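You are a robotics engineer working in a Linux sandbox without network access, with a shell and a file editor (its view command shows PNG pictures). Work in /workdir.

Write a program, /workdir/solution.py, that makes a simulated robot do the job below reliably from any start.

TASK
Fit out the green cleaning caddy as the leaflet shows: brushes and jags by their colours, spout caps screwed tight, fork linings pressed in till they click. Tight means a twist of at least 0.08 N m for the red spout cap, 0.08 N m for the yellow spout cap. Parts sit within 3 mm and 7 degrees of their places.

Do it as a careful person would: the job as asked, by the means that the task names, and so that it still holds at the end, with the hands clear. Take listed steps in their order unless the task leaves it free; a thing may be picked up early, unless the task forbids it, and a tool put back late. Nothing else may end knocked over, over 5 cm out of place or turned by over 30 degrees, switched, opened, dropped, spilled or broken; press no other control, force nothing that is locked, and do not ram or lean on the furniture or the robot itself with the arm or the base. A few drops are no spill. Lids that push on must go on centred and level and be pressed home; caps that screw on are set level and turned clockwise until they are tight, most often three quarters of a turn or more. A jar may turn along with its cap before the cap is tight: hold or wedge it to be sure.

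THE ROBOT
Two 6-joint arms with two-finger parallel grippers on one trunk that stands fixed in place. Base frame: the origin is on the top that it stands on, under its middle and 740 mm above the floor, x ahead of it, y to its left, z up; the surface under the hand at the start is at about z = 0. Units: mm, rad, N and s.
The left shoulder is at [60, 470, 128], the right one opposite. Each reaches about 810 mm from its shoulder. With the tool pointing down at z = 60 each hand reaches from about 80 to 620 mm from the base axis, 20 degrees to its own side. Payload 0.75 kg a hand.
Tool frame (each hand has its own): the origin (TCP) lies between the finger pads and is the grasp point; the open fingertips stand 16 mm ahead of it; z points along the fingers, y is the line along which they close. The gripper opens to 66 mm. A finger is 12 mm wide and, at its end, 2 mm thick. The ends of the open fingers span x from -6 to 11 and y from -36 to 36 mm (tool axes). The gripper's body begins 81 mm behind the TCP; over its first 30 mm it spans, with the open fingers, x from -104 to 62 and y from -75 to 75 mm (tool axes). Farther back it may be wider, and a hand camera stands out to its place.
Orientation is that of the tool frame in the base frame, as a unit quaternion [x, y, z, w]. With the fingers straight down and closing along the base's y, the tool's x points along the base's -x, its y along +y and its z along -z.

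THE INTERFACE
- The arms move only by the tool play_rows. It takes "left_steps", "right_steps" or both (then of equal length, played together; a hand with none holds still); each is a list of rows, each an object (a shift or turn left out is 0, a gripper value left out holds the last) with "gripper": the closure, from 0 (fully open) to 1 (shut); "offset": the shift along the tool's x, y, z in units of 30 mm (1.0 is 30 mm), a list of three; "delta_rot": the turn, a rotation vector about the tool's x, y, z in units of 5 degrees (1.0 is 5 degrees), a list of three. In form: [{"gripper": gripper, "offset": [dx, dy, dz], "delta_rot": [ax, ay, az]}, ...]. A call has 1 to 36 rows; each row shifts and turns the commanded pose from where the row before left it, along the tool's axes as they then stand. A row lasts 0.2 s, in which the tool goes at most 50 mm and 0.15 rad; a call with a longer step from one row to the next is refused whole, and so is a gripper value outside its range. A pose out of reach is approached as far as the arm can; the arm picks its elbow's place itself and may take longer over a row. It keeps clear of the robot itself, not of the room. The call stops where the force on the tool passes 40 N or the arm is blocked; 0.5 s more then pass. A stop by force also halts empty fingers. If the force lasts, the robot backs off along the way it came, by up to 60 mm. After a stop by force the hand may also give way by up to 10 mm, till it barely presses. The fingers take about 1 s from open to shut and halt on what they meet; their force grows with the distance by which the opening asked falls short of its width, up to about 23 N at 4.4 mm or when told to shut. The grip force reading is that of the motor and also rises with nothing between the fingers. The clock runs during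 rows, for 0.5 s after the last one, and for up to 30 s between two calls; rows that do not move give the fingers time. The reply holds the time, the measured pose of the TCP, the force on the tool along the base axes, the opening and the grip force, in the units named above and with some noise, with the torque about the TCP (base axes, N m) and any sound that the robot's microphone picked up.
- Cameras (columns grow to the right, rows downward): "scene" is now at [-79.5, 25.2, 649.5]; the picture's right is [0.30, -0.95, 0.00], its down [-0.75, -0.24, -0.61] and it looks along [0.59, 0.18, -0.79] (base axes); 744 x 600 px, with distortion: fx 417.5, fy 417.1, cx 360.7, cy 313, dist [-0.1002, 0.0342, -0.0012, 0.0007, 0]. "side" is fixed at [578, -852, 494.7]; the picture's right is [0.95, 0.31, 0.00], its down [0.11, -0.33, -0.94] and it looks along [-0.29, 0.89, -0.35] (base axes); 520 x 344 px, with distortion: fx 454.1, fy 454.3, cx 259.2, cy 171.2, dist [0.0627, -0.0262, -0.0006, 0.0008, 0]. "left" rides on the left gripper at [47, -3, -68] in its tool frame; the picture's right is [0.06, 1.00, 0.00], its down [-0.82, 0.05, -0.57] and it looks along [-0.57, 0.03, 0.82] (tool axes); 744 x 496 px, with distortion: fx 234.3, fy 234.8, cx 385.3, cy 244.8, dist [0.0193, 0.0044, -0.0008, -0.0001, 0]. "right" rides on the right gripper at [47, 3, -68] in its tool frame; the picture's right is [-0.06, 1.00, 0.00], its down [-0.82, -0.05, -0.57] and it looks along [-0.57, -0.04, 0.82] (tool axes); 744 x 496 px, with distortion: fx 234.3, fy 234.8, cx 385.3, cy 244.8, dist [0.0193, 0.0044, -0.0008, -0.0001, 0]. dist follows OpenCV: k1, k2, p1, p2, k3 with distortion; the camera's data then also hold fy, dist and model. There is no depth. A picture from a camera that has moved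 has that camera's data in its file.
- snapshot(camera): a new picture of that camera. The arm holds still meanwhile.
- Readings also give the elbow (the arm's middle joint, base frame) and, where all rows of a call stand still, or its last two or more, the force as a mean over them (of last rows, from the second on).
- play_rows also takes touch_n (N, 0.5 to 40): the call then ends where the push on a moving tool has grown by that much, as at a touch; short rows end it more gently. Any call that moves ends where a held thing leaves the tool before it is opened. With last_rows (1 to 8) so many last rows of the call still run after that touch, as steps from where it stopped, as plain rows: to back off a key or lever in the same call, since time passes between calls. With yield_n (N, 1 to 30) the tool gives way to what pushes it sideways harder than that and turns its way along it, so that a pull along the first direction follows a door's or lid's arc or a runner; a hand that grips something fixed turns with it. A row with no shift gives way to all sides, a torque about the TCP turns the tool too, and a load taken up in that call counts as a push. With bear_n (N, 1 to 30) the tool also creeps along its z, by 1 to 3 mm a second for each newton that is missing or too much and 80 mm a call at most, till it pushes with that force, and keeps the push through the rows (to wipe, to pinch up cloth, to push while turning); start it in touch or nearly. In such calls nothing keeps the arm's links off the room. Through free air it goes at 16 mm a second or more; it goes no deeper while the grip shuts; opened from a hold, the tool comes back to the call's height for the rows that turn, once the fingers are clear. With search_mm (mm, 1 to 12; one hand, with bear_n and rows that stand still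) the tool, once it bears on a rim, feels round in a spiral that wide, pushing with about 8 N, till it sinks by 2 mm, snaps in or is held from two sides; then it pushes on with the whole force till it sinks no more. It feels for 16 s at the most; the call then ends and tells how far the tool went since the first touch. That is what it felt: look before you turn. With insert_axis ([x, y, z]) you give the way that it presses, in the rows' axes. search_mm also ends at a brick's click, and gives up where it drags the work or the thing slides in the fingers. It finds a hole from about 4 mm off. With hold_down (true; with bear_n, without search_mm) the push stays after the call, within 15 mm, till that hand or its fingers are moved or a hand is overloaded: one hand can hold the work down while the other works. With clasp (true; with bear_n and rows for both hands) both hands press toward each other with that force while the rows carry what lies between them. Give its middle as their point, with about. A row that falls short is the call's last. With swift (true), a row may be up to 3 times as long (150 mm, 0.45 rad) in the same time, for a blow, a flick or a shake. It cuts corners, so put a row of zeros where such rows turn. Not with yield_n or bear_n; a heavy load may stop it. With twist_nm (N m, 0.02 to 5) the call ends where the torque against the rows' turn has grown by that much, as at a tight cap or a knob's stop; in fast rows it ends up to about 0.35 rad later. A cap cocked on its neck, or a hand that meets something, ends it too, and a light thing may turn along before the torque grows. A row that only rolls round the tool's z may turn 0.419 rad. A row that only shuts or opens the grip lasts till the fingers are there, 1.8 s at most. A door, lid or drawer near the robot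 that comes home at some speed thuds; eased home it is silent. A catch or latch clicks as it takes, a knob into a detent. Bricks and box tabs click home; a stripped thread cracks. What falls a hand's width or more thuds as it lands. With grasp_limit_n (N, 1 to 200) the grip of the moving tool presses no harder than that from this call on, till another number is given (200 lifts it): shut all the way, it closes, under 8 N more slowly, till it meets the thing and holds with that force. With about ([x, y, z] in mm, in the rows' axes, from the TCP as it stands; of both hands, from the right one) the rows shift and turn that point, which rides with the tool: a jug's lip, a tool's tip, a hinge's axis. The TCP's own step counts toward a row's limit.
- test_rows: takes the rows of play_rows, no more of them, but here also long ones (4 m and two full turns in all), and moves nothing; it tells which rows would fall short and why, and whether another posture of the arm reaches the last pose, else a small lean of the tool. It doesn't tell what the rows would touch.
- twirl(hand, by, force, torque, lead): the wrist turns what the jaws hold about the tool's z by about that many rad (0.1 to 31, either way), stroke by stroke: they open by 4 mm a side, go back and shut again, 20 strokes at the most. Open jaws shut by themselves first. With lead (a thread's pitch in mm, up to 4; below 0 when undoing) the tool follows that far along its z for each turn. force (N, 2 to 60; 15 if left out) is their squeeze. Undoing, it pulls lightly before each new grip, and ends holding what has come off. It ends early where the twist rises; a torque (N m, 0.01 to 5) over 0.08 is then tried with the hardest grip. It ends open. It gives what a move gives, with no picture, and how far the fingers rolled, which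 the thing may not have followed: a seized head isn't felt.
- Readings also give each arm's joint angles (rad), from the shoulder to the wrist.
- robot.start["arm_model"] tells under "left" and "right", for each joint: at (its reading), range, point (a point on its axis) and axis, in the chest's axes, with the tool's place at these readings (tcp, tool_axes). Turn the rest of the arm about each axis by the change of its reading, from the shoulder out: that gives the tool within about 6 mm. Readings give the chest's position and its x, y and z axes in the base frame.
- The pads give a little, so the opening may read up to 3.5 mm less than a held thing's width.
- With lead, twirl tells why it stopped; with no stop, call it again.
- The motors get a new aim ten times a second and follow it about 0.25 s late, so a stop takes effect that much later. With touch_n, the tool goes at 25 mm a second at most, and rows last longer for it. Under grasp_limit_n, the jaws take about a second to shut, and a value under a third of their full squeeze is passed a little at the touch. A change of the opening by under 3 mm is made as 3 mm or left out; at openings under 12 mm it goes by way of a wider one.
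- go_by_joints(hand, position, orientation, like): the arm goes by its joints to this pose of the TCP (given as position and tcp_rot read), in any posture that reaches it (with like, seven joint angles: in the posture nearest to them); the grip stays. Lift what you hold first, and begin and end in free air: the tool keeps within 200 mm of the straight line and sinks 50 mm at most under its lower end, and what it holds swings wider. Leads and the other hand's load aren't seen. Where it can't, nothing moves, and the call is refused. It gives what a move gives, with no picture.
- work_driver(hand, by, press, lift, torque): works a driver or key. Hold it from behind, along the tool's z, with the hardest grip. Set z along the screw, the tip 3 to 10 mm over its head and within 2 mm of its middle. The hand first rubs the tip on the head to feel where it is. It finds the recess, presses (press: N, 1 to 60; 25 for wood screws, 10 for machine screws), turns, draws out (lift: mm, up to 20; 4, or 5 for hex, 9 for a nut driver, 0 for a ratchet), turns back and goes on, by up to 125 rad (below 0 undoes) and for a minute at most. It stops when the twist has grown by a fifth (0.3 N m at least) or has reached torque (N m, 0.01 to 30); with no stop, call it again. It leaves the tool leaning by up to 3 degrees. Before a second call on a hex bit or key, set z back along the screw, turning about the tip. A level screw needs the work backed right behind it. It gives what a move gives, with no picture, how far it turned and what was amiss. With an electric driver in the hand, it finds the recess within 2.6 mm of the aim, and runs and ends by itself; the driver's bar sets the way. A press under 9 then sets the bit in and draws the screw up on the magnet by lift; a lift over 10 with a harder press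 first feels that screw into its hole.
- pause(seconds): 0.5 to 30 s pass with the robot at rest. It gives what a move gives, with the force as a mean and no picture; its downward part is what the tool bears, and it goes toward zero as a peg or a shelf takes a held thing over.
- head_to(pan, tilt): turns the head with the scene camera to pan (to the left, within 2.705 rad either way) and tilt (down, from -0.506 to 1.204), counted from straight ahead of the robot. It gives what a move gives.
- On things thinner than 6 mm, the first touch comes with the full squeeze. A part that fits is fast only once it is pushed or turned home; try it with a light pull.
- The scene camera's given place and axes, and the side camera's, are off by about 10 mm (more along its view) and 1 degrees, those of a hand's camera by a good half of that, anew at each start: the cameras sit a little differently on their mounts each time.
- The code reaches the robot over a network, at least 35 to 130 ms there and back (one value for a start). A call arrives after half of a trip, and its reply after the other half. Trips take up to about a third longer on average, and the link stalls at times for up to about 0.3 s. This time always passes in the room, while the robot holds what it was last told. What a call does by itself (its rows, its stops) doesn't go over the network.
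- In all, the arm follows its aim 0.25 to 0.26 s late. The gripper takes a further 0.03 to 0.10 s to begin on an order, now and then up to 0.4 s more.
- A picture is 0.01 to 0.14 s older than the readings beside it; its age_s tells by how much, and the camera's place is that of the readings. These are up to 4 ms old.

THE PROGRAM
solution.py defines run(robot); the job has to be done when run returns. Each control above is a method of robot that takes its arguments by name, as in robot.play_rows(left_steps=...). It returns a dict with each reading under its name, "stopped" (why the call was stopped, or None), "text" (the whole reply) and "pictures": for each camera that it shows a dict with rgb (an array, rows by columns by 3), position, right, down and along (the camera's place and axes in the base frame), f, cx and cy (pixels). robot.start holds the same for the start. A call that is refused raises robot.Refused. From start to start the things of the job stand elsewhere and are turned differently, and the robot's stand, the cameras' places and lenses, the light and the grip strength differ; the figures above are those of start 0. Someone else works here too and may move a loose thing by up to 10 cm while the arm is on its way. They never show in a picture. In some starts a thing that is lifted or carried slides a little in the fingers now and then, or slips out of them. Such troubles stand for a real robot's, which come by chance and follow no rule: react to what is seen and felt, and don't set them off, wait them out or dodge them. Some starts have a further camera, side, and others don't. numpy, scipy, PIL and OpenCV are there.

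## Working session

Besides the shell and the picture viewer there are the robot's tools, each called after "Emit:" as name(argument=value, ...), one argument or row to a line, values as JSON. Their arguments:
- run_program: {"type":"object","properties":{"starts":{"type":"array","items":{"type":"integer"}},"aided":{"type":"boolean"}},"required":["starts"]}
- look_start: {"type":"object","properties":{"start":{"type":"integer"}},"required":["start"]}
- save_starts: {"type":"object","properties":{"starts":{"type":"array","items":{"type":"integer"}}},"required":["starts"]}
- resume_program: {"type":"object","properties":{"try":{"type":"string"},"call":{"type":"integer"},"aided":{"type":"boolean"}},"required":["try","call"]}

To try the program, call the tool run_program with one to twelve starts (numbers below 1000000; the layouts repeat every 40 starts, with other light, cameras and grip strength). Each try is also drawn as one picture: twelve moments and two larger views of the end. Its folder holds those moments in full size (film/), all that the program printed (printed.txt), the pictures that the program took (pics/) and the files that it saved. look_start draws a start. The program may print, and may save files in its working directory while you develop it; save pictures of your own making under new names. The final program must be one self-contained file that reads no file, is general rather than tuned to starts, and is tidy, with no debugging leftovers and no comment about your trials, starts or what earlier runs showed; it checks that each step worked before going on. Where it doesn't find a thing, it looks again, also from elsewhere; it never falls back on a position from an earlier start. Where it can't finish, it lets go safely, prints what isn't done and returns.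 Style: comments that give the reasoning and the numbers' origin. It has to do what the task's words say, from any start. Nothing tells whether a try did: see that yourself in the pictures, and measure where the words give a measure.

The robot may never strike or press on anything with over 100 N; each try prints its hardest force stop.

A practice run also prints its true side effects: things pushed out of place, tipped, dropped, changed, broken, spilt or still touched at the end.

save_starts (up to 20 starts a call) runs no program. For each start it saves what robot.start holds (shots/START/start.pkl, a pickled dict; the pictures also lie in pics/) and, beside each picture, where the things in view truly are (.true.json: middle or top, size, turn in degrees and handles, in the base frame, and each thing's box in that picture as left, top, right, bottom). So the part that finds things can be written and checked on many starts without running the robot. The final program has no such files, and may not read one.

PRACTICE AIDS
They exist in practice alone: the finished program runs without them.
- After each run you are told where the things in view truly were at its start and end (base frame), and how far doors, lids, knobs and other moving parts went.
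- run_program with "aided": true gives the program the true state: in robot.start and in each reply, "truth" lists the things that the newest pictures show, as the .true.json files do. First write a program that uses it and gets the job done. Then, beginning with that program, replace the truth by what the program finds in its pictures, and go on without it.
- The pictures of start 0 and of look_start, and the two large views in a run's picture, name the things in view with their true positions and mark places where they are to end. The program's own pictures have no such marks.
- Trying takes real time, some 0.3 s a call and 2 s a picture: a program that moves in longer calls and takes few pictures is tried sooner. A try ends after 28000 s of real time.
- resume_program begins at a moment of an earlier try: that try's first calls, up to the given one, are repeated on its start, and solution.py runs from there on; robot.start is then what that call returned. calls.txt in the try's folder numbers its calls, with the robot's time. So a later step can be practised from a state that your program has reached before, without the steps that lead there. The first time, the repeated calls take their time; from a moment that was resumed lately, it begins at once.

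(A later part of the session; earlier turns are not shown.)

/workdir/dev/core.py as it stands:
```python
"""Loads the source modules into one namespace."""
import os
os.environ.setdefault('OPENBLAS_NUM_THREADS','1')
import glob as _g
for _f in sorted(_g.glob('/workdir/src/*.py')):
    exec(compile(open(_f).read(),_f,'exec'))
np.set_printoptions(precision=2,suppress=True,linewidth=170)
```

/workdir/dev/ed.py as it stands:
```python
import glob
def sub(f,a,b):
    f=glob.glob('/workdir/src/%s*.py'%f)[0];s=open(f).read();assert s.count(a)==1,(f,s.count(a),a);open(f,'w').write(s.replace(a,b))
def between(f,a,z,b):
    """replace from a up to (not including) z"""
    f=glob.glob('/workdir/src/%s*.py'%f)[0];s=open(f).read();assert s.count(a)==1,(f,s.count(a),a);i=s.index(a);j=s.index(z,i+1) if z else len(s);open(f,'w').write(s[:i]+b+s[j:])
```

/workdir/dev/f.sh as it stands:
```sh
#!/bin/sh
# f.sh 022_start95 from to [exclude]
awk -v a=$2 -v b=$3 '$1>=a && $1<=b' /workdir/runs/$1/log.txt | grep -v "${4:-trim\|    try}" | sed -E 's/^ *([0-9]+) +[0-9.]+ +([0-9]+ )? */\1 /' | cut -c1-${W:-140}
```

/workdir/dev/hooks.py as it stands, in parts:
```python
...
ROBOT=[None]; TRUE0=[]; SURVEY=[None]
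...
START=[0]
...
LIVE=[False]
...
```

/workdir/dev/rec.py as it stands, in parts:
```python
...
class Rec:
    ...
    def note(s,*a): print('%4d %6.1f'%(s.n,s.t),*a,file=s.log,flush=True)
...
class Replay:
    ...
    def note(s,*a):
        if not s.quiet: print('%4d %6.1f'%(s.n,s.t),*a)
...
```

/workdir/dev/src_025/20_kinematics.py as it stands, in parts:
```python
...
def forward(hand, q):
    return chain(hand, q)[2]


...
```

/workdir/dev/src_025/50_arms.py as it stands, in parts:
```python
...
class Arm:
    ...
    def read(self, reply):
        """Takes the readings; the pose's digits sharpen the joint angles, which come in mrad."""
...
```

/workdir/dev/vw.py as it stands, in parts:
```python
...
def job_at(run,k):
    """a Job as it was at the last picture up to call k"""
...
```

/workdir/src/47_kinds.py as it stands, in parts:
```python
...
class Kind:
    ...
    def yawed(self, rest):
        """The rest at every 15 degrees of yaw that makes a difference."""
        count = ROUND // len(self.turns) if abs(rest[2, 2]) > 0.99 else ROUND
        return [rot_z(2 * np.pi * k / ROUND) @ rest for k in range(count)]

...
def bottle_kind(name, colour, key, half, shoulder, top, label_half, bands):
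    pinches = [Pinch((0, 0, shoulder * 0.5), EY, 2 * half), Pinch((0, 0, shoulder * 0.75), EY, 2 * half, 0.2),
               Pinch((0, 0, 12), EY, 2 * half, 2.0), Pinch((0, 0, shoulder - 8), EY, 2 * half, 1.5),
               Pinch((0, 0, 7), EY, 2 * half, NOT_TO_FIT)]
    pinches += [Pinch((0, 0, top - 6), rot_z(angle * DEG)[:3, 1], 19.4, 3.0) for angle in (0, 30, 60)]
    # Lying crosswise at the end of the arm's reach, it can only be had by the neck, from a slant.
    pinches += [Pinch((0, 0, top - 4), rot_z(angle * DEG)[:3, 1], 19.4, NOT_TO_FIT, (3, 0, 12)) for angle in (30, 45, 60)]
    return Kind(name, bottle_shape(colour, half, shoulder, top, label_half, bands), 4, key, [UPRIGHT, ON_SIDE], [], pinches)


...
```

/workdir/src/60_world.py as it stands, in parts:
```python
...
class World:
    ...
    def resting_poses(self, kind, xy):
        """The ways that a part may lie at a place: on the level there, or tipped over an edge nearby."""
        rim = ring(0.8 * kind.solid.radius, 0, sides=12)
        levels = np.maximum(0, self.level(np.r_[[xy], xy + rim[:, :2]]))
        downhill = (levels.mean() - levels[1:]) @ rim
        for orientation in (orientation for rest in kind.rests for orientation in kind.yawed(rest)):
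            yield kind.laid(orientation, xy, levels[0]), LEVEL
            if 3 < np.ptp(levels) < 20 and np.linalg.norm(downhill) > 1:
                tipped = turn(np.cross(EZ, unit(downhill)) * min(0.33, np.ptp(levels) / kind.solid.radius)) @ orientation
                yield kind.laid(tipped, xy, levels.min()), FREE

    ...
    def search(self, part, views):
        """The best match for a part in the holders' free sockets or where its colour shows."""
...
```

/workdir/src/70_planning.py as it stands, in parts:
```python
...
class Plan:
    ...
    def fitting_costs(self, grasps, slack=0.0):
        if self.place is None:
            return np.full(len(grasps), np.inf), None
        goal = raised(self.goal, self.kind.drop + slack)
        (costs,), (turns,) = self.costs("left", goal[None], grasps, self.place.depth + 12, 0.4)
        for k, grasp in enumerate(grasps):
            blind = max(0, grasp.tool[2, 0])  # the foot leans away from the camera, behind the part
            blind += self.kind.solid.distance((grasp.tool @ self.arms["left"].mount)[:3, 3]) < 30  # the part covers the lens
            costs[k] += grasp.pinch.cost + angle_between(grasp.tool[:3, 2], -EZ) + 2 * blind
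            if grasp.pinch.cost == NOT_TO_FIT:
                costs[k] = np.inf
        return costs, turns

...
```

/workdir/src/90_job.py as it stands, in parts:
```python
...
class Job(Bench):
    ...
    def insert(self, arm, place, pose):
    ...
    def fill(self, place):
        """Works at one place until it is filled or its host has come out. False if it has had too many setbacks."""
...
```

```bash
cd /workdir/dev; cat solution_live.py; cat live.py; cat hooks.py; sed -n 410,418p ../runs/028_start141/calls.txt | cut -c1-150
```

```text
import sys
sys.path.insert(0,'/workdir/dev')
import live
def run(robot): live.live(robot)
from core import *
import core,rec,os,re,traceback
exec(open('/workdir/dev/hooks.py').read(),core.__dict__)
def go(robot,start):
    core.ROBOT[0]=robot;core.load_truth(start);core.START[0]=start
    try: core.run(robot)
    except Exception as e:
        robot.note('CRASH',traceback.format_exc());print('CRASH',repr(e)[:100])
def live(robot):
    core.LIVE[0]=True
    go(rec.Rec(robot),int(re.search(r'start(\d+)',os.getcwd()).group(1)))
VIEWS={}
def replay(run,upto=10**9,quiet=False):
    r=rec.Replay(run,upto);r.quiet=quiet;core.ROBOT[0]=r;core.START[0]=int(re.search(r"start(\d+)",run).group(1));core.load_truth(core.START[0]);job=core.Job(r)
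    VIEWS.clear();look=core.Arm.look
    def spy(self):
        v=look(self);VIEWS[r.n]=v;return v
    core.Arm.look=spy
    try: job.run()
    except r.End: pass
    except core.Setback as e: print('Setback',e)
    finally: core.Arm.look=look
    return job
"""Logging hooks for the DEV lines."""
import time as _time, json as _json, glob as _glob, os as _os, re as _re
ROBOT=[None]; TRUE0=[]; SURVEY=[None]
def note(*a):
    if ROBOT[0] is not None: ROBOT[0].note('%5.0f'%_time.process_time(),*a)
def pose_text(T): return '(%.1f,%.1f,%.1f t%.1f a%d y%.1f)'%(*T[:3,3],np.degrees(np.arccos(min(1,abs(T[2,2])))),np.degrees(np.arctan2(T[1,2],T[0,2])),np.degrees(np.arctan2(-T[0,1],T[1,1])))
_NAMES={'three colour tip block':'tip block','patch tin':'patch tin','brass rod guide':'brass guide','wooden rod handle':'rod handle','caddy fork':'fork','orange fork lining':'fork lining','square solvent bottle':'solvent bottle','square oil bottle':'oil bottle','red spout cap':'red cap','yellow spout cap':'yellow cap'}
for _c in('red','yellow','blue'): _NAMES[_c+' bore brush']=_c+' brush';_NAMES[_c+' patch jag']=_c+' jag'
def load_truth(s):
    TRUE0[:]=[t for f in _glob.glob(f'/workdir/shots/{s%40}/pics/*.true.json') for t in _json.load(open(f))['things']]
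def truth_caddy():
    return shift(310,190+min(t['centre'][1] for t in TRUE0 if t['name']=='caddy fork')-425,0)
_init=Survey.__init__
def _spy(self,*a):
    _init(self,*a);SURVEY[0]=self
Survey.__init__=_spy
def to_true(T): return truth_caddy()@inv(SURVEY[0].caddy)@T
def show(part,m):
    if m.pose is None: return 'none'
    T=to_true(m.pose);c=apply(T,part.kind.solid.centre);T[:3,3]=c;s=pose_text(T)+' lean'*int(m.lean>.1)+' DOWN'*int(m.pose[2,2]<-.7)
    L=[t for t in list(getattr(ROBOT[0],'truth',None) or [])+TRUE0 if _NAMES.get(t['name'])==part.kind.name]
    if L:
        t=min(L,key=lambda t:np.linalg.norm(c-t['centre']));d=c-t['centre']
        s+=(' err %.1f,%.1f,%.1f t%d'%(*d,t['tilt'])) if np.linalg.norm(d)<30 else ' FAR'
    return s
def grip_text(arm,grip):
    pad=shift(*arm.pinch.pad);v=unstep(inv(pad)@grip@inv(arm.taken)@pad)
    return '[%.1f %.1f %.1f | %.1f %.1f %.1f]'%(*v[:3],*np.degrees(v[3:]))
def vtext(v): return '[%.1f %.1f %.1f | %.1f %.1f %.1f]'%(*v[:3],*np.degrees(v[3:]))
def chosen_places(places):
    try: only=_json.load(open('/workdir/dev/only.json')).get(str(START[0]))
    except Exception: only=None
    return [p for p in places if not only or any(o in p.name for o in only)]
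START=[0]
import pickle as _pickle
_look=Bench.look
LIVE=[False]
def _state(job):
    w=job.world
    return dict(k=job.robot.n,parts=[(p.kind.name,p.pose,p.place and p.place.name) for p in w.parts],caddy=w.caddy,truth=job.robot.truth,x=w.survey.x,first=w.survey.first_guess,
      arms={h:dict(q=a.q,mount=a.mount,width=a.width,held=w.parts.index(a.held) if a.held else None,grip=a.grip,taken=a.taken,pinch=a.pinch and tuple(a.pinch),trim=a.trim) for h,a in job.arms.items()})
def _spylook(self,arm,about=()):
    v=_look(self,arm,about)
    if LIVE[0] and self.world.surveyed:
        d=_state(self);d.update(hand=arm.hand,f=v.f,centre=v.centre,camera=v.camera,q=v.q,tool=arm.tool,width=arm.width,mount=arm.mount,trim=arm.trim,held=arm.held and arm.held.kind.name,grip=arm.grip,about=[p.kind.name for p in about if p])
        _pickle.dump(d,open('views.pkl','ab'))
    return v
Bench.look=_spylook
def shortfall(job,arm,place):
    held=arm.tool@arm.grip
    return difference(held,place.kind.spun_like(job.goal(place),held))
def _test(name):
    try: return name in _json.load(open('/workdir/dev/tests.json')).get(str(START[0]),[])
    except Exception: return False
_screw=Job.screw_tight;_count=collections.Counter()
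def _once(name,n=1):
    _count[name]+=_test(name);return _test(name) and _count[name]==n
def _screwspy(self,arm,part,place):
    global THREAD
    keep=THREAD
    if _once('undo'): THREAD=30.
    try: return _screw(self,arm,part,place)
    finally: THREAD=keep
Job.screw_tight=_screwspy
_inspect=Job.inspect
def _inspectspy(self,part,place,view):
    ok=_inspect(self,part,place,view)
    if place.fix=='screw':
        if _once('blind1') or _once('blind2',2): return False
        if _once('lift',2) or _once('lift0'):
            arm=self.arms['left'];note('TEST lifts the bottle');arm.open_to(CAP_OPENING);T=self.turning_pose(arm,place)
            self.go(arm,backed_off(T));arm.line(T,6);arm.open_to(0);arm.line(raised(T,75),8)
            arm.line(shift(30,-130,75)@T,15);arm.line(shift(30,-130,-4)@T,8);arm.open_to(CAP_OPENING);arm.withdraw(arm.tool)
            if _test('topple'): arm.open_to(0);arm.line(shift(30,-170,50)@T,15);arm.line(shift(30,-170,-5)@T,10);arm.line(shift(-30,-125,-5)@T,10) if 0 else arm.line(shift(30,-125,-5)@T,6);arm.line(raised(arm.tool,60));arm.open_to(CAP_OPENING)
            raise Setback('test')
    return ok
Job.inspect=_inspectspy
_insert=Job.insert
def _insertspy(self,arm,place,pose):
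    if _once('drop '+place.kind.name):
        note('TEST drops');T=self.world.bench@shift(-20,290,70)@turn(np.array([.0,.5,0]))@rot_z(START[0])
        P=min((T@t for t in place.kind.turns),key=lambda P:posture_cost(arm,(P@inv(arm.grip))[None])[0])
        self.go(arm,P@inv(arm.grip));arm.open_to(50);arm.open_to(0);self.check_hold(arm)
    return _insert(self,arm,place,pose)
Job.insert=_insertspy
_travel=Arm.travel;_rows=Arm.rows;_slipped=set();_rng=[None];_slip=[None]
def _travelspy(self,stops):
    if _rng[0] is None: _rng[0]=np.random.default_rng(START[0])
    key=self.held and id(self.held)
    if self.held and key not in _slipped and _test('slips'):
        _slipped.add(key)
        if _rng[0].random()<(.6 if not _test('always') else self.held.kind.slender): _slip[0]=int(_rng[0].choice([3,4,4,4,5,6,7,8,11,12,18]))
    try: return _travel(self,stops)
    finally: _slip[0]=None
def _rowsspy(self,rows,**o):
    if _slip[0] is None or len(rows)<6: return _rows(self,rows,**o)
    k=min(_slip[0],len(rows)-3)-1;_slip[0]=None
    rows=[dict(r) for r in rows[:k+3]];rows[k]['gripper']=float(np.clip(1-(self.pinch.width+8)/66,0,1))
    _rows(self,rows);note('TEST slips',self.held.kind.name,'row',k,pose_text(self.tool))
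    _rows(self,[{}]*2)
    r=dict(_rows(self,[{'gripper':1.}]));r['stopped']='test';self.aim,self.adrift=forward(self.hand,self.q),True
    return r
Arm.travel=_travelspy;Arm.rows=_rowsspy
410 478.7 s play_rows
411 478.8 s test_rows
412 482.3 s play_rows
413 482.4 s snapshot
414 482.9 s test_rows
415 485.1 s play_rows
416 485.1 s snapshot
417 485.9 s test_rows
418 487.8 s play_rows
```

```bash
cd /workdir/dev; cat rec.py | head -70; cat > resume.py <<'E'
"""resume.go(robot, run, k, names): continue a dev run from the picture at call k"""
from vw import *
import core,rec,traceback,re
import live
def go(robot,run,k,names):
    job=job_at(run,k);R=rec.Rec(robot);core.ROBOT[0]=R;core.LIVE[0]=True;core.START[0]=-1;job.robot=R
    for a in job.arms.values():
        a.robot=R;a.read(robot.start);a.adrift=True;a.mounted=True;a.aim=core.forward(a.hand,a.q)
    try:
        for n in names: R.note('=====',n);R.note('filled',job.fill(job.PL[n]))
    except Exception as e: R.note('CRASH',traceback.format_exc());print('CRASH',repr(e))
E
cat > ../solution.py <<'E'
import sys
sys.path.insert(0,'/workdir/dev')
import resume
def run(robot): resume.go(robot,'028_start141',416,['solvent bottle'])
E
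```

```text
"""Recording wrapper round the robot, and a replay of such a record."""
import pickle,time,os,json,glob,numpy as np,cv2
class Rec:
    def __init__(s,robot):
        s._r=robot;s.Refused=robot.Refused;s.start=robot.start;s.n=0;s.f=open('rec.pkl','wb');s.log=open('log.txt','w');s.t=robot.start.get('t',0);s.truth=robot.start.get('truth')
        s._put(('start',{},robot.start))
    def _put(s,x):
        n,a,r=x
        if isinstance(r,dict):
            r=dict(r);r['pictures']={c:{**p,'rgb':cv2.imencode('.png',np.ascontiguousarray(p['rgb']),[cv2.IMWRITE_PNG_COMPRESSION,1])[1]} for c,p in r.get('pictures',{}).items()}
        pickle.dump((n,a,r),s.f);s.f.flush()
    def note(s,*a): print('%4d %6.1f'%(s.n,s.t),*a,file=s.log,flush=True)
    def __getattr__(s,name):
        def f(**a):
            s.n+=1
            try: r=getattr(s._r,name)(**a)
            except s.Refused as e:
                s._put((name,a,str(e)));s.note('REFUSED',name,e);raise
            s._put((name,a,r));s.t=r.get('t',s.t);s.truth=r.get('truth',s.truth)
            if r.get('stopped'): s.note('STOP',name,r['stopped'])
            return r
        return f
def records(run):
    f=open(run if '/' in run else f'/workdir/runs/{run}/rec.pkl','rb')
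    while True:
        try: n,a,r=pickle.load(f)
        except EOFError: return
        yield n,a,r
def decode(r):
    if isinstance(r,dict):
        for p in r['pictures'].values(): p['rgb']=cv2.imdecode(p['rgb'],1)
    return r
class Replay:
    class Refused(Exception): pass
    class End(BaseException): pass
    def __init__(s,run,upto=10**9):
        s.g=records(run);s.start=decode(next(s.g)[2]);s.n=0;s.t=0;s.truth=s.start.get('truth');s.upto=upto;s.quiet=False
    def note(s,*a):
        if not s.quiet: print('%4d %6.1f'%(s.n,s.t),*a)
    def __getattr__(s,name):
        def f(**a):
            s.n+=1
            x=next(s.g,None)
            if x is None or s.n>s.upto: raise s.End()
            if x[0]!=name: print('diverged at',s.n,name,x[0]);raise s.End()
            if isinstance(x[2],str): raise s.Refused(x[2])
            r=decode(x[2]);s.t=r.get('t',s.t);s.truth=r.get('truth',s.truth)
            if r.get('stopped'): s.note('STOP',name,r['stopped'])
            return r
        return f
```

Emit:
resume_program(
  try="028_start141",
  call=416,
  aided=true,
)

```text
start 141: the program ran to its end; ended at 486 s after 1 calls; force stops 0; side effects: none; picture: runs/029_start141/film.png
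truly, at the start (base frame, mm): caddy fork middle [445.0, 475.0, 85.0], turned -90.0 degrees; caddy fork middle [445.0, 545.0, 85.0], turned -90.0 degrees; three colour tip block middle [239.0, 616.0, 32.0], turned -37.0 degrees; red bore brush middle [455.0, 212.0, 56.0], turned -90.0 degrees; yellow bore brush middle [455.0, 380.0, 56.0], turned -90.0 degrees; blue bore brush middle [455.0, 156.0, 56.0], turned -90.0 degrees; red patch jag middle [455.0, 100.0, 47.0], turned -90.0 degrees; yellow patch jag middle [455.0, 268.0, 47.0], turned -90.0 degrees; blue patch jag middle [455.0, 324.0, 47.0], turned -90.0 degrees; square solvent bottle middle [593.0, -68.0, 22.0], turned 172.0 degrees; square oil bottle middle [417.0, -63.0, 52.0], turned 35.0 degrees; patch tin middle [172.0, -53.0, 21.0], turned 102.0 degrees; wooden rod handle middle [410.0, -155.0, 71.0], turned -90.0 degrees; brass rod guide middle [347.0, -137.0, 27.0], turned -136.0 degrees; orange fork lining middle [443.0, 651.0, 25.0], turned 59.0 degrees; orange fork lining middle [360.0, 572.0, 25.0], turned -49.0 degrees
truly, at the end (base frame, mm): caddy fork middle [445.0, 475.0, 85.0], turned -90.0 degrees; caddy fork middle [445.0, 545.0, 85.0], turned -90.0 degrees; three colour tip block middle [278.0, 316.0, 42.0], turned -90.0 degrees; red bore brush middle [293.0, 351.0, 86.0], turned -34.0 degrees; yellow bore brush middle [294.0, 316.0, 86.0], turned 15.0 degrees; blue bore brush middle [293.0, 281.0, 86.0], turned -67.0 degrees; red patch jag middle [264.0, 350.0, 77.0], turned -46.0 degrees; yellow patch jag middle [263.0, 316.0, 77.0], turned -179.0 degrees; blue patch jag middle [263.0, 281.0, 77.0], turned -173.0 degrees; square solvent bottle middle [653.0, -40.0, 22.0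], turned 105.0 degrees; square oil bottle middle [417.0, -63.0, 52.0], turned 35.0 degrees; patch tin middle [275.0, 211.0, 43.0], turned 62.0 degrees; wooden rod handle middle [410.0, -155.0, 71.0], turned -90.0 degrees; brass rod guide middle [352.0, 285.0, 57.0], turned -70.0 degrees; orange fork lining middle [443.0, 651.0, 25.0], turned 60.0 degrees; orange fork lining middle [360.0, 572.0, 25.0], turned -51.0 degrees
CRASH ValueError('expected non-negative integer')
```

```bash
cd /workdir/dev; sed -i 's/core.START\[0\]=-1/core.START[0]=0/' resume.py
```

```text
(no output)
```

Emit:
resume_program(
  try="028_start141",
  call=416,
  aided=true,
)

```text
start 141: the program ran to its end; ended at 593 s after 88 calls; force stops 0; side effects: none; picture: runs/030_start141/film.png
truly, at the start (base frame, mm): caddy fork middle [445.0, 475.0, 85.0], turned -90.0 degrees; caddy fork middle [445.0, 545.0, 85.0], turned -90.0 degrees; three colour tip block middle [239.0, 616.0, 32.0], turned -37.0 degrees; red bore brush middle [455.0, 212.0, 56.0], turned -90.0 degrees; yellow bore brush middle [455.0, 380.0, 56.0], turned -90.0 degrees; blue bore brush middle [455.0, 156.0, 56.0], turned -90.0 degrees; red patch jag middle [455.0, 100.0, 47.0], turned -90.0 degrees; yellow patch jag middle [455.0, 268.0, 47.0], turned -90.0 degrees; blue patch jag middle [455.0, 324.0, 47.0], turned -90.0 degrees; square solvent bottle middle [593.0, -68.0, 22.0], turned 172.0 degrees; square oil bottle middle [417.0, -63.0, 52.0], turned 35.0 degrees; patch tin middle [172.0, -53.0, 21.0], turned 102.0 degrees; wooden rod handle middle [410.0, -155.0, 71.0], turned -90.0 degrees; brass rod guide middle [347.0, -137.0, 27.0], turned -136.0 degrees; orange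 fork lining middle [443.0, 651.0, 25.0], turned 59.0 degrees; orange fork lining middle [360.0, 572.0, 25.0], turned -49.0 degrees
truly, at the end (base frame, mm): caddy fork middle [445.0, 475.0, 85.0], turned -90.0 degrees; caddy fork middle [445.0, 545.0, 85.0], turned -90.0 degrees; three colour tip block middle [278.0, 316.0, 42.0], turned -90.0 degrees; red bore brush middle [293.0, 351.0, 86.0], turned -34.0 degrees; yellow bore brush middle [294.0, 316.0, 86.0], turned 15.0 degrees; blue bore brush middle [293.0, 281.0, 86.0], turned -67.0 degrees; red patch jag middle [264.0, 350.0, 77.0], turned -46.0 degrees; yellow patch jag middle [263.0, 316.0, 77.0], turned -179.0 degrees; blue patch jag middle [263.0, 281.0, 77.0], turned -173.0 degrees; square solvent bottle middle [347.0, 200.0, 61.0], turned 90.0 degrees; square oil bottle middle [417.0, -63.0, 52.0], turned 35.0 degrees; patch tin middle [275.0, 211.0, 43.0], turned 62.0 degrees; wooden rod handle middle [410.0, -155.0, 71.0], turned -90.0 degrees; brass rod guide middle [352.0, 285.0, 57.0], turned -70.0 degrees; orange fork lining middle [443.0, 651.0, 25.0], turned 60.0 degrees; orange fork lining middle [360.0, 572.0, 25.0], turned -51.0 degrees
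```

```bash
cd /workdir/dev; W=170 ./f.sh 030_start141 0 90 'trim\|    try\|feel'
```

```text
0 ===== solvent bottle
4 detect solvent bottle 0.00 none
4 detect solvent bottle 0.00 none
11 detect solvent bottle 0.80 (652.0,-41.3,22.0 t88.9 a-67 y-67.3) err -1.0,-1.3,-0.0 t90
11 pick solvent bottle right 14.4 (662.6,-77.9,29.6 t52.9 a63 y112.1) (0, 0, 82) 28.4 skew0
17 confirm solvent bottle 0.61 (654.5,-38.6,22.7 t81.6 a89 y89.8) lean err 1.5,1.4,0.7 t90
17 together 2 0.40 (651.8,-34.5,26.0 t83.0 a95 y95.4) lean err -1.2,5.5,4.0 t90
17 pick solvent bottle right 22.4 (651.0,-66.2,35.9 t46.5 a46 y72.3) (0, 0, 12) 66.0 skew28
21 confirm solvent bottle 0.66 (653.8,-39.6,21.4 t89.3 a-67 y-67.7) err 0.8,0.4,-0.6 t90
21 together 2 0.63 (653.5,-40.4,21.8 t89.6 a-68 y-68.6) err 0.5,-0.4,-0.2 t90
21 pick solvent bottle right 14.3 (663.0,-77.1,29.8 t52.8 a61 y111.4) (0, 0, 82) 28.4 skew0
25 confirm solvent bottle 0.70 (653.2,-38.3,20.9 t89.5 a-68 y-69.0) err 0.2,1.7,-1.1 t90
25 together 3 0.66 (653.2,-38.3,20.9 t89.5 a-68 y-68.7) err 0.2,1.7,-1.1 t90
25 pick solvent bottle right 13.4 (662.7,-74.9,28.9 t52.5 a61 y111.2) (0, 0, 82) 28.4 skew0
30 at part [0.2 0.5 0.5 | 0.0 0.1 -0.2]
31 confirm solvent bottle 0.61 (652.8,-38.0,21.5 t89.5 a-68 y-68.6) err -0.2,2.0,-0.5 t90
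31 together 3 0.64 (652.8,-40.0,22.1 t89.8 a-68 y-68.7) err -0.2,0.0,0.1 t90
31 shifted [0.3 -0.2 -2.2 | 0.1 0.2 -0.2]
34 shut 17.2 of 19.4 [-0.2 0.9 -0.7 | 0.1 -0.2 -0.3]
36 carry False (335.0,15.0,12.0 t0.0 a0 y-135.0) (335.0,3.0,96.8 t59.8 a89 y-90.0)
41 grip 0.49 0.71 [0.4 0.2 -0.3 | 0.9 1.1 0.3] [-6.9 -0.2 5.5 | 0.3 2.6 0.1]
46 released [-0.1 0.2 -0.0 | 0.1 -0.0 0.0]
49 confirm solvent bottle 0.73 (334.3,6.7,55.1 t2.1 a-56 y45.7) err 0.3,-0.3,0.1 t0
49 pick solvent bottle left 0.6 (338.2,7.7,76.2 t2.1 a124 y-43.9) (0, 0, 54.224999999999994) 66.0 skew0
54 loose 0.75 194 [ 0.4  -1.    0.05] [ 0.17  0.13 -0.08]
54 confirm solvent bottle 0.73 (334.0,7.0,54.4 t0.4 a-31 y45.3) err -0.0,-0.0,-0.6 t0
54 together 2 0.78 (334.0,6.9,53.1 t0.4 a52 y45.0) err -0.0,-0.1,-1.9 t0
54 pick solvent bottle left -0.7 (337.5,8.6,74.3 t0.4 a-126 y-44.6) (0, 0, 54.224999999999994) 66.0 skew0
58 at part [1.2 1.5 -0.0 | -0.0 0.0 0.1]
59 loose 0.79 166 [-0.   -0.95  0.12] [ 0.19  0.17 -0.07]
59 confirm solvent bottle 0.71 (334.5,7.0,53.4 t0.4 a-103 y45.3) err 0.5,0.0,-1.6 t0
59 together 3 0.77 (334.5,6.9,53.3 t0.1 a-110 y45.2) err 0.5,-0.1,-1.7 t0
59 shifted [-0.4 0.2 -0.3 | -0.5 0.1 -0.2]
61 shut 42.8 of 44.0 [0.8 -0.6 0.3 | -0.4 -0.2 0.1]
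63 carry True (347.9,203.8,18.0 t0.0 a0 y0.4) (351.6,203.8,82.6 t0.2 a0 y0.4)
66 grip 0.61 0.62 [-0.3 0.1 0.6 | -0.2 -2.1 0.0] [-1.7 -0.4 2.1 | 1.0 6.4 1.2]
83 down True [0.2 -0.3 -1.3 | -0.3 -0.2 0.3] [ 3.  -1.8  1.9]
85 released [0.4 0.3 -0.0 | -0.1 0.1 0.0]
88 inspect 0.83 [-0.6 0.4 -1.9 | 0.5 0.5 -0.0] (347.7,200.0,59.1 t0.7 a-43 y-0.0) err 0.7,0.0,-1.9 t0
88 filled True
```

```bash
cd /workdir/dev; python3 - <<'E'
from ed import *
sub('47',"19.4, NOT_TO_FIT, (3, 0, 12)) for angle in (30, 45, 60)]","19.4, 2 * NOT_TO_FIT, (3, 0, 12)) for angle in (30, 45, 60)]")
sub('70',"if grasp.pinch.cost == NOT_TO_FIT:","if grasp.pinch.cost >= NOT_TO_FIT:")
E
cp solution_live.py ../solution.py
W=150 ./f.sh 028_start141 330 385 'trim\|    try\|feel'; echo; W=150 ./f.sh 028_start143 280 375 'trim\|    try\|feel'
```

```text
330 released [-0.2 -0.4 -0.2 | 0.1 -0.1 0.0]
333 inspect 0.75 [0.5 0.6 0.8 | 0.6 0.1 -1.7] (294.0,315.3,86.5 t1.6 a-85 y88.7) err 0.0,-0.7,0.5 t0
333 ===== blue brush
333 pick blue brush left 4.3 (454.2,155.0,49.3 t15.5 a81 y-98.7) (0, 0, 20) 23.0 skew0
337 loose 0.74 248 [ 2.8  -0.47 -0.78] [ 0.1   0.58 -0.15]
337 confirm blue brush 0.81 (455.3,157.2,68.7 t1.1 a103 y2.1) err 0.3,1.2,12.7 t0
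337 pick blue brush left 0.9 (455.8,155.6,62.1 t13.9 a91 y-87.5) (0, 0, 20) 23.0 skew0
339 confirm blue brush 0.65 (455.1,157.4,69.1 t1.3 a108 y2.0) err 0.1,1.4,13.1 t0
339 together 2 0.56 (455.2,157.4,68.6 t1.3 a108 y-0.7) err 0.2,1.4,12.6 t0
339 pick blue brush left 0.9 (455.4,155.7,62.1 t13.8 a88 y-90.2) (0, 0, 20) 23.0 skew0
344 at part [-0.1 0.7 -4.0 | -0.1 0.0 -0.2]
346 SETBACK the fingers did not get round the blue brush
346 final tip block 0 0.00 none
350 final tip block 1 0.97 (277.6,315.1,39.7 t0.6 a-42 y-0.1) err -0.4,-0.9,-2.3 t0
350 pick blue brush left 1.9 (455.3,161.9,63.5 t16.0 a-33 y-30.3) (0, 0, 20) 23.0 skew0
354 confirm blue brush 0.62 (443.9,162.5,73.9 t3.2 a145 y6.6) lean err -11.1,6.5,17.9 t0
354 pick blue brush left 0.9 (444.2,166.9,68.7 t18.2 a-37 y-37.9) (0, 0, 20) 23.0 skew0
357 confirm blue brush 0.61 (442.1,164.9,74.7 t4.4 a144 y16.5) lean err -12.9,8.9,18.7 t0
357 together 2 0.57 (444.2,163.6,72.2 t2.7 a142 y8.5) lean err -10.8,7.6,16.2 t0
357 pick blue brush left 0.9 (444.4,168.0,67.1 t17.7 a-36 y-36.1) (0, 0, 20) 23.0 skew0
362 at part [0.5 -0.2 1.3 | -0.0 0.2 -0.0]
363 confirm blue brush 0.42 (446.8,161.1,70.0 t4.5 a-45 y15.4) lean err -8.2,5.1,14.0 t0
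363 shifted [0.0 0.0 0.0 | -0.0 -0.0 -0.0]
366 shut 0.0 of 9.0 [0.4 0.0 0.4 | -0.2 -0.0 0.1]
369 SETBACK the fingers did not close on the blue brush as they should
369 final tip block 0 0.00 none
373 final tip block 1 0.97 (278.5,314.8,40.7 t0.6 a-79 y0.5) err 0.5,-1.2,-1.3 t0
373 pick blue brush left 1.9 (448.4,163.2,65.8 t12.4 a125 y-51.1) (0, 0, 20) 23.0 skew0
377 confirm blue brush 0.81 (451.2,158.5,73.5 t3.4 a151 y-4.3) lean err -3.8,2.5,17.5 t0
377 pick blue brush left 1.0 (454.4,157.4,67.2 t12.4 a107 y-63.8) (0, 0, 20) 23.0 skew0
380 confirm blue brush 0.68 (453.2,157.8,72.8 t2.1 a146 y0.5) lean err -1.8,1.8,16.8 t0
380 together 2 0.66 (455.1,156.1,61.2 t1.3 a161 y0.2) lean err 0.1,0.1,5.2 t0
380 pick blue brush left 1.8 (458.6,155.4,54.6 t14.0 a117 y-59.4) (0, 0, 20) 23.0 skew0
382 confirm blue brush 0.59 (455.9,155.5,56.0 t0.4 a-164 y0.8) lean err 0.9,-0.5,0.0 t0
382 together 3 0.67 (455.9,155.6,56.0 t0.5 a-151 y4.9) lean err 0.9,-0.4,0.0 t0
382 pick blue brush left 3.9 (459.7,155.3,49.3 t15.0 a123 y-54.7) (0, 0, 20) 23.0 skew0

283 confirm blue jag 0.71 (450.1,273.2,59.0 t0.2 a-29 y5.2) err -4.9,-0.8,12.0 t0
283 pick blue jag left -0.3 (452.5,272.8,62.5 t0.2 a150 y5.0) (0, 0, 20) 23.0 skew0
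285 confirm blue jag 0.85 (451.4,273.6,57.4 t1.6 a-164 y0.9) err -3.6,-0.4,10.4 t0
285 together 2 0.79 (452.1,273.7,55.5 t1.8 a-163 y2.8) err -2.9,-0.3,8.5 t0
285 pick blue jag left -0.3 (454.4,273.2,59.0 t1.8 a16 y2.6) (0, 0, 20) 23.0 skew0
290 at part [0.6 0.9 -1.3 | 0.3 -0.2 -0.1]
291 confirm blue jag 0.66 (449.4,272.9,55.7 t1.6 a-164 y-9.7) err -5.6,-1.1,8.7 t0
291 together 3 0.70 (448.6,272.8,56.5 t2.4 a-167 y-9.4) err -6.4,-1.2,9.5 t0
291 shifted [3.5 -0.7 -1.2 | 0.0 -0.7 0.0]
294 shut 6.8 of 9.0 [-0.3 -0.2 0.9 | -0.1 0.5 0.1]
297 SETBACK the fingers did not close on the blue jag as they should
297 final tip block 0 0.00 none
301 final tip block 1 0.99 (277.1,264.4,41.2 t1.1 a-79 y0.3) err 0.1,-0.6,-0.8 t0
301 pick blue jag left 0.6 (450.6,270.9,60.1 t2.4 a11 y-24.6) (0, 0, 20) 23.0 skew0
305 confirm blue jag 0.87 (451.2,274.8,56.2 t2.4 a170 y-16.1) err -3.8,0.8,9.2 t0
305 pick blue jag left -0.4 (453.0,272.7,59.8 t2.4 a-9 y-31.3) (0, 0, 20) 23.0 skew0
310 at part [-0.7 -1.3 -0.3 | 0.0 0.1 0.0]
311 confirm blue jag 0.67 (450.4,275.7,56.7 t2.3 a161 y-11.2) err -4.6,1.7,9.7 t0
311 together 2 0.78 (451.0,275.5,55.7 t2.0 a165 y-19.5) err -4.0,1.5,8.7 t0
311 shifted [0.5 0.5 0.5 | 0.3 0.3 -0.0]
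314 shut 8.0 of 9.0 [-0.4 0.2 -0.5 | 0.3 -0.5 -0.0]
316 carry True (262.0,230.5,46.7 t0.3 a177 y-179.9) (259.5,230.5,78.3 t0.2 a-176 y-179.9)
319 grip 0.73 0.84 [-0.4 -0.3 0.4 | -0.4 -1.6 -0.0] [-2.0 -0.1 3.8 | -0.6 -1.7 0.2]
319 host 0.91 188 [-0.35 -0.47  0.22] [ 0.28  0.07 -0.41]
329 down False [-0.1 -1.5 19.9 | -0.0 0.1 0.0] [-0.3 -3.6  4.7]
331 grip 0.84 0.85 [-0.3 -0.1 0.3 | 0.5 -1.0 0.1] [-0.7 -0.1 0.9 | 0.6 -0.8 0.3]
331 host 0.96 200 [-0.    0.07  0.06] [0.18 0.13 0.01]
352 down True [-8.2 -0.4 2.9 | 0.4 0.3 0.0] [-0.9  2.4 -0.9]
354 released [-1.1 0.2 0.5 | 0.1 -0.1 0.0]
357 inspect 0.31 [-0.0 -0.9 -0.9 | -1.6 -0.1 -1.1] (262.1,229.7,74.4 t1.1 a99 y178.4) err 10.1,-0.3,10.4 t76
357 inspect 0.32 [0.9 1.5 -1.3 | 3.0 -0.6 -14.2] (262.5,229.9,73.9 t3.5 a-109 y165.3) err 10.5,-0.1,9.9 t76
357 confirm blue jag 0.85 (251.6,230.0,63.3 t77.1 a-4 y-0.1) lean err -0.4,-0.0,-0.7 t76
357 SETBACK the blue jag does not sit in its place
357 final tip block 0 0.00 none
361 final tip block 1 1.00 (277.5,264.7,40.6 t1.0 a-58 y0.3) err -0.5,-0.3,-1.4 t0
361 pick blue jag left 17.5 (248.5,225.7,73.5 t22.3 a125 y-15.2) (0, 0, 20) 39.0 skew28
365 confirm blue jag 0.77 (251.0,229.7,67.1 t76.6 a-4 y-6.6) lean err -1.0,-0.3,3.1 t76
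365 together 2 0.75 (250.8,229.7,67.3 t77.2 a-4 y1.4) lean err -1.2,-0.3,3.3 t76
365 pick blue jag left 7.6 (248.7,228.4,77.8 t18.8 a153 y-2.4) (0, 0, 20) 23.0 skew0
368 confirm blue jag 0.74 (251.1,229.5,67.2 t78.0 a-4 y2.5) lean err -0.9,-0.5,3.2 t76
368 together 3 0.75 (251.1,229.5,67.5 t76.9 a-4 y6.1) lean err -0.9,-0.5,3.5 t76
368 pick blue jag left 6.8 (248.9,227.8,78.0 t19.2 a148 y-2.5) (0, 0, 20) 23.0 skew0
373 at part [0.4 -0.1 -0.9 | -0.2 0.1 -0.0]
374 confirm blue jag 0.61 (249.8,228.3,67.7 t68.9 a-8 y4.8) lean err -2.2,-1.7,3.7 t76
374 together 3 0.70 (250.7,228.4,65.4 t75.1 a-4 y13.7) lean err -1.3,-1.6,1.4 t76
374 shifted [0.0 -1.4 2.1 | 0.2 -1.9 -0.3]
```

```bash
cd /workdir/dev; cat > z1.py <<'E'
import glob,re,sys
for run in sys.argv[1:]:
    n=0;bad=[]
    for d in sorted(glob.glob(f'/workdir/runs/{run}_start*')):
        for l in open(d+'/log.txt'):
            m=re.search(r'(confirm|detect) (\w+ (?:jag|brush)|fork|rod handle) (0\.\d\d) \((.*?),(.*?),(.*?) t(.*?) .*err (.*?),(.*?),(.*?) t0$',l)
            if m and float(m[4])>400:
                n+=1
                if float(m[10])>5 and float(m[3])>.5: bad.append((d[-3:],l.split()[0],m[2],m[3],m[10]))
    print(run,n,len(bad),bad[:30])
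E
python3 z1.py 022 023 026 027 028
```

```text
022 298 0 []
023 336 0 []
026 619 0 []
027 231 0 []
028 336 11 [('141', '337', 'blue brush', '0.81', '12.7'), ('141', '339', 'blue brush', '0.65', '13.1'), ('141', '354', 'blue brush', '0.62', '17.9'), ('141', '357', 'blue brush', '0.61', '18.7'), ('141', '377', 'blue brush', '0.81', '17.5'), ('141', '380', 'blue brush', '0.68', '16.8'), ('143', '283', 'blue jag', '0.71', '12.0'), ('143', '285', 'blue jag', '0.85', '10.4'), ('143', '291', 'blue jag', '0.66', '8.7'), ('143', '305', 'blue jag', '0.87', '9.2'), ('143', '311', 'blue jag', '0.67', '9.7')]
```

```bash
cd /workdir/dev; python3 - <<'E'
from ed import *
sub('60',"""        for orientation in (orientation for rest in kind.rests for orientation in kind.yawed(rest)):
""","""        # A rod that stands upright on a rack or a block is in one of its holes, not on top of it.
        rests = [rest for rest in kind.rests if not (kind.slender and rest is UPRIGHT and levels.max() > MAT + 1)]
        for orientation in (orientation for rest in rests for orientation in kind.yawed(rest)):
""")
E
W=150 ./f.sh 028_start140 236 325 'trim\|    try\|feel'; echo; W=150 ./f.sh 028_start142 1030 1055 'trim\|    try\|feel'; echo; W=170 ./f.sh 028_start141 640 780 'trim\|    try\|feel'; W=220 ./f.sh 028_start141 905 925 'trim\|    try\|feel'
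```

```text
239 confirm blue jag 0.88 (454.4,374.0,47.0 t0.2 a-152 y2.0) err -0.6,-0.0,0.0 t0
239 together 3 0.86 (454.4,374.0,47.0 t0.2 a-104 y1.1) err -0.6,0.0,-0.0 t0
239 pick blue jag left 1.4 (459.3,373.0,50.5 t0.2 a76 y-13.7) (0, 0, 20) 23.0 skew0
244 at part [-0.2 0.3 -0.1 | 0.0 -0.1 0.1]
245 confirm blue jag 0.82 (454.5,373.4,47.0 t1.5 a165 y-7.1) err -0.5,-0.6,0.0 t0
245 together 3 0.84 (454.1,373.5,47.0 t0.1 a171 y-9.2) err -0.9,-0.5,-0.0 t0
245 shifted [0.1 -0.5 0.0 | 0.2 -0.1 -0.0]
246 shut 8.1 of 9.0 [-0.1 0.5 -0.7 | 0.3 0.1 -0.1]
248 carry True (264.0,329.0,47.9 t0.2 a179 y-0.0) (266.9,329.0,79.2 t0.1 a-1 y-0.0)
251 loose 0.83 378 [-1.41  4.95 -2.39] [ 0.07 -1.75 -0.06]
251 SLID
251 grip 0.82 0.82 [-0.1 0.0 -0.4 | 0.2 -0.5 0.0] [0.4 0.0 -1.5 | 0.2 -1.0 0.1]
251 host 0.50 108 [ 0.46 -0.28  0.06] [0.13 0.13 0.51]
261 down False [1.6 -1.4 17.0 | -0.2 -0.2 -0.0] [-1.5 -0.9  3.6]
263 loose 0.79 361 [-3.83 -0.05 -1.14] [ 0.01 -2.78 -0.01]
263 grip 0.77 0.80 [-0.3 0.0 -0.2 | -0.0 -0.6 0.0] [-1.2 0.0 1.4 | -0.0 -0.2 0.1]
263 host 0.52 100 [-0.3  -0.54 -0.28] [ 0.11 -0.28  0.43]
272 down False [1.0 -1.6 15.5 | -0.6 -0.3 -0.0] [-2.7 -0.4  6. ]
274 loose 0.77 362 [-4.    0.67 -1.12] [ 0.01 -2.87 -0.02]
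274 grip 0.78 0.80 [0.1 0.0 -0.2 | -0.1 0.1 0.0] [0.7 0.0 -1.5 | -0.2 -0.0 0.1]
274 host 0.56 106 [ 0.06 -0.84 -0.05] [ 0.26 -0.    0.07]
283 down False [-0.3 -1.5 16.3 | -0.4 -0.3 -0.0] [-2.  -0.5  4.7]
285 loose 0.78 359 [-3.68  1.74 -1.43] [-0.05 -2.97 -0.03]
285 grip 0.81 0.79 [0.1 0.0 -0.5 | -0.1 0.2 -0.0] [0.7 0.1 -1.6 | -0.2 -0.2 0.0]
285 host 0.54 103 [ 0.23 -1.   -0.39] [-0.01 -0.17  0.06]
293 down False [2.3 -2.8 17.3 | -0.4 -0.1 -0.0] [-2.3 -1.1  5.8]
294 SETBACK the blue jag does not go in
297 grip 0.75 0.77 [0.2 0.1 -0.3 | -0.1 0.3 -0.0] [-0.2 0.1 0.5 | -0.2 0.7 -0.1]
302 released [0.4 -0.9 0.1 | 0.2 0.1 0.1]
305 confirm blue jag 0.89 (155.8,-22.1,5.5 t89.4 a46 y46.3) err 0.8,0.9,0.5 t91
305 final tip block 0 0.00 none
309 loose 1.00 319 [-1.69 -5.28 -0.07] [0.04 0.01 0.13]
309 SLID
309 final tip block 1 0.99 (277.3,364.0,39.9 t0.5 a-68 y-0.0) err -0.7,0.0,-2.1 t0
309 pick blue jag left 7.5 (155.6,-27.2,17.3 t29.4 a-133 y-133.5) (0, 0, 20) 23.0 skew0
313 confirm blue jag 0.87 (155.2,-22.5,4.9 t89.8 a46 y46.5) err 0.2,0.5,-0.1 t91
313 together 2 0.87 (155.0,-22.8,4.5 t89.8 a46 y46.4) err -0.0,0.2,-0.5 t91
313 pick blue jag left 7.9 (155.6,-27.1,18.1 t30.2 a-133 y-133.4) (0, 0, 20) 23.0 skew0
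318 at part [-0.5 -0.9 0.2 | 0.1 -0.1 0.1]
319 confirm blue jag 0.78 (155.5,-22.1,5.3 t89.9 a46 y46.4) err 0.5,0.9,0.3 t91
319 together 3 0.86 (155.4,-22.2,5.1 t89.9 a46 y46.3) err 0.4,0.8,0.1 t91
319 shifted [0.3 -0.1 -0.9 | 0.0 0.3 0.0]
322 shut 8.1 of 9.0 [-0.4 0.5 -0.8 | 0.3 -0.4 -0.1]
324 carry True (264.3,326.2,46.9 t0.8 a-152 y0.6) (277.1,326.2,70.7 t58.9 a-179 y0.6)

1035 down True [1.2 0.9 0.2 | -0.2 -0.4 0.1] [ 2.2 -0.9  3.1]
1036 click 18 [-2.   0.9 19.2] snap
1038 released [0.0 0.9 -0.3 | -0.2 0.1 -0.1]
1041 ===== right lining
1041 pick fork lining left 15.6 (502.5,540.3,31.8 t45.3 a137 y137.2) (0, 0, 32) 66.0 skew18
1041 SETBACK there is no clear way
1041 final right fork 0 0.00 none
1045 final right fork 1 0.88 (310.0,-22.9,88.6 t0.1 a-8 y180.0) err 0.0,-0.9,-1.4 t0
1045 pick fork lining left 15.8 (505.6,537.5,27.5 t45.3 a137 y-42.8) (0, 0, 32) 66.0 skew18
1045 SETBACK there is no clear way
1045 final right fork 0 0.00 none
1047 final right fork 1 0.90 (309.9,-22.7,88.8 t0.2 a9 y179.9) err -0.1,-0.7,-1.2 t0
1047 pick fork lining left 15.9 (504.2,538.1,29.6 t31.2 a130 y-42.3) (0, 0, 32) 66.0 skew18
1050 confirm fork lining 0.96 (492.1,548.0,21.7 t89.7 a-24 y-66.3) err -0.9,-0.0,-3.3 t90
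1050 together 3 0.91 (492.1,547.8,22.2 t89.2 a-24 y-83.0) err -0.9,-0.2,-2.8 t90
1050 pick fork lining left 15.1 (504.2,538.4,29.1 t31.5 a131 y-42.0) (0, 0, 32) 66.0 skew18
1055 at part [-0.2 -0.3 -1.2 | -0.1 0.1 -0.1]

643 down False [-5.2 3.0 61.0 | 0.9 0.3 -0.5] [-1.3  3.2  3.2]
646 grip 0.45 0.66 [-0.5 0.3 0.6 | -0.4 0.2 -0.8] [-3.0 -0.1 11.8 | 1.0 14.1 1.7]
662 down False [-3.7 0.7 44.9 | 1.1 0.3 0.4] [0.2 2.6 2.1]
664 grip 0.59 0.79 [0.6 0.1 -0.7 | -0.2 -0.3 -0.7] [-0.3 -0.5 9.1 | 0.1 2.3 -1.1]
680 down False [-2.1 2.0 35.6 | -0.1 -0.5 0.3] [0.4 1.4 4.2]
683 grip 0.63 0.83 [1.0 -0.2 -1.2 | -0.0 0.1 -0.5] [-0.1 0.2 0.6 | 0.7 12.2 0.6]
747 down False [-11.5 -0.5 20.7 | -0.6 -0.3 -0.6] [-1.1  1.2  2.2]
749 SETBACK the right fork does not go in
752 grip 0.54 0.77 [0.1 0.1 -0.3 | 0.4 -1.0 -0.0] [2.9 -0.2 -0.1 | -0.8 -16.3 -1.1]
758 released [-0.4 0.7 0.6 | -0.2 0.0 0.0]
761 confirm fork 0.63 (279.5,-43.3,81.3 t5.7 a-126 y-121.4) err 10.5,12.7,-0.7 t0
761 pick fork left 1.7 (281.0,-39.8,104.5 t24.3 a-119 y-121.0) (0, 0, 83) 38.0 skew0
765 confirm fork 0.86 (270.7,-53.0,83.2 t0.4 a-115 y-121.0) err 1.7,3.0,1.2 t0
765 pick fork left 0.7 (273.5,-47.9,106.3 t29.6 a-120 y-120.6) (0, 0, 83) 38.0 skew0
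770 at part [0.4 -0.1 -0.3 | 0.3 0.1 -0.0]
771 confirm fork 0.64 (269.4,-54.2,82.4 t0.2 a-40 y-121.8) err 0.4,1.8,0.4 t0
771 together 2 0.93 (269.3,-55.2,83.3 t0.2 a58 y-121.0) err 0.3,0.8,1.3 t0
771 shifted [-2.1 -0.1 1.0 | -0.0 -0.7 0.0]
774 shut 15.2 of 16.0 [-1.3 1.6 -0.2 | 0.3 0.7 0.3]
776 carry True (310.8,81.5,20.1 t0.0 a0 y0.4) (308.3,81.5,113.0 t29.3 a0 y0.4)
779 grip 0.73 0.90 [2.1 0.0 1.5 | -0.3 -1.2 -0.0] [1.5 0.1 10.3 | -0.1 -0.9 0.2]
905 down False [8.8 0.6 31.6 | -1.0 -0.9 0.7] [2.8 0.6 1.8]
908 grip 0.75 0.93 [0.1 0.2 0.4 | 1.0 3.2 -0.7] [-1.2 -0.1 -0.2 | 0.4 20.4 0.5]
915 SHORT left hand would fall short: row 1, 2 (row 1: the arm would meet the robot's body; short by 6.0 mm and 0.14 rad; no clear posture reaches the last pose from here; it does with the tool turned by [-0.244, -0.017,
915 SETBACK the arm can't go that way
916 REFUSED go_by_joints it found no way there; nothing moved
916 SETBACK it found no way there; nothing moved
919 grip 0.77 0.78 [-0.2 -0.0 0.1 | -0.1 0.4 0.0] [-0.3 -0.0 0.1 | -0.0 0.4 0.0]
925 released [-1.5 2.4 1.7 | -0.2 -1.0 0.2]
```

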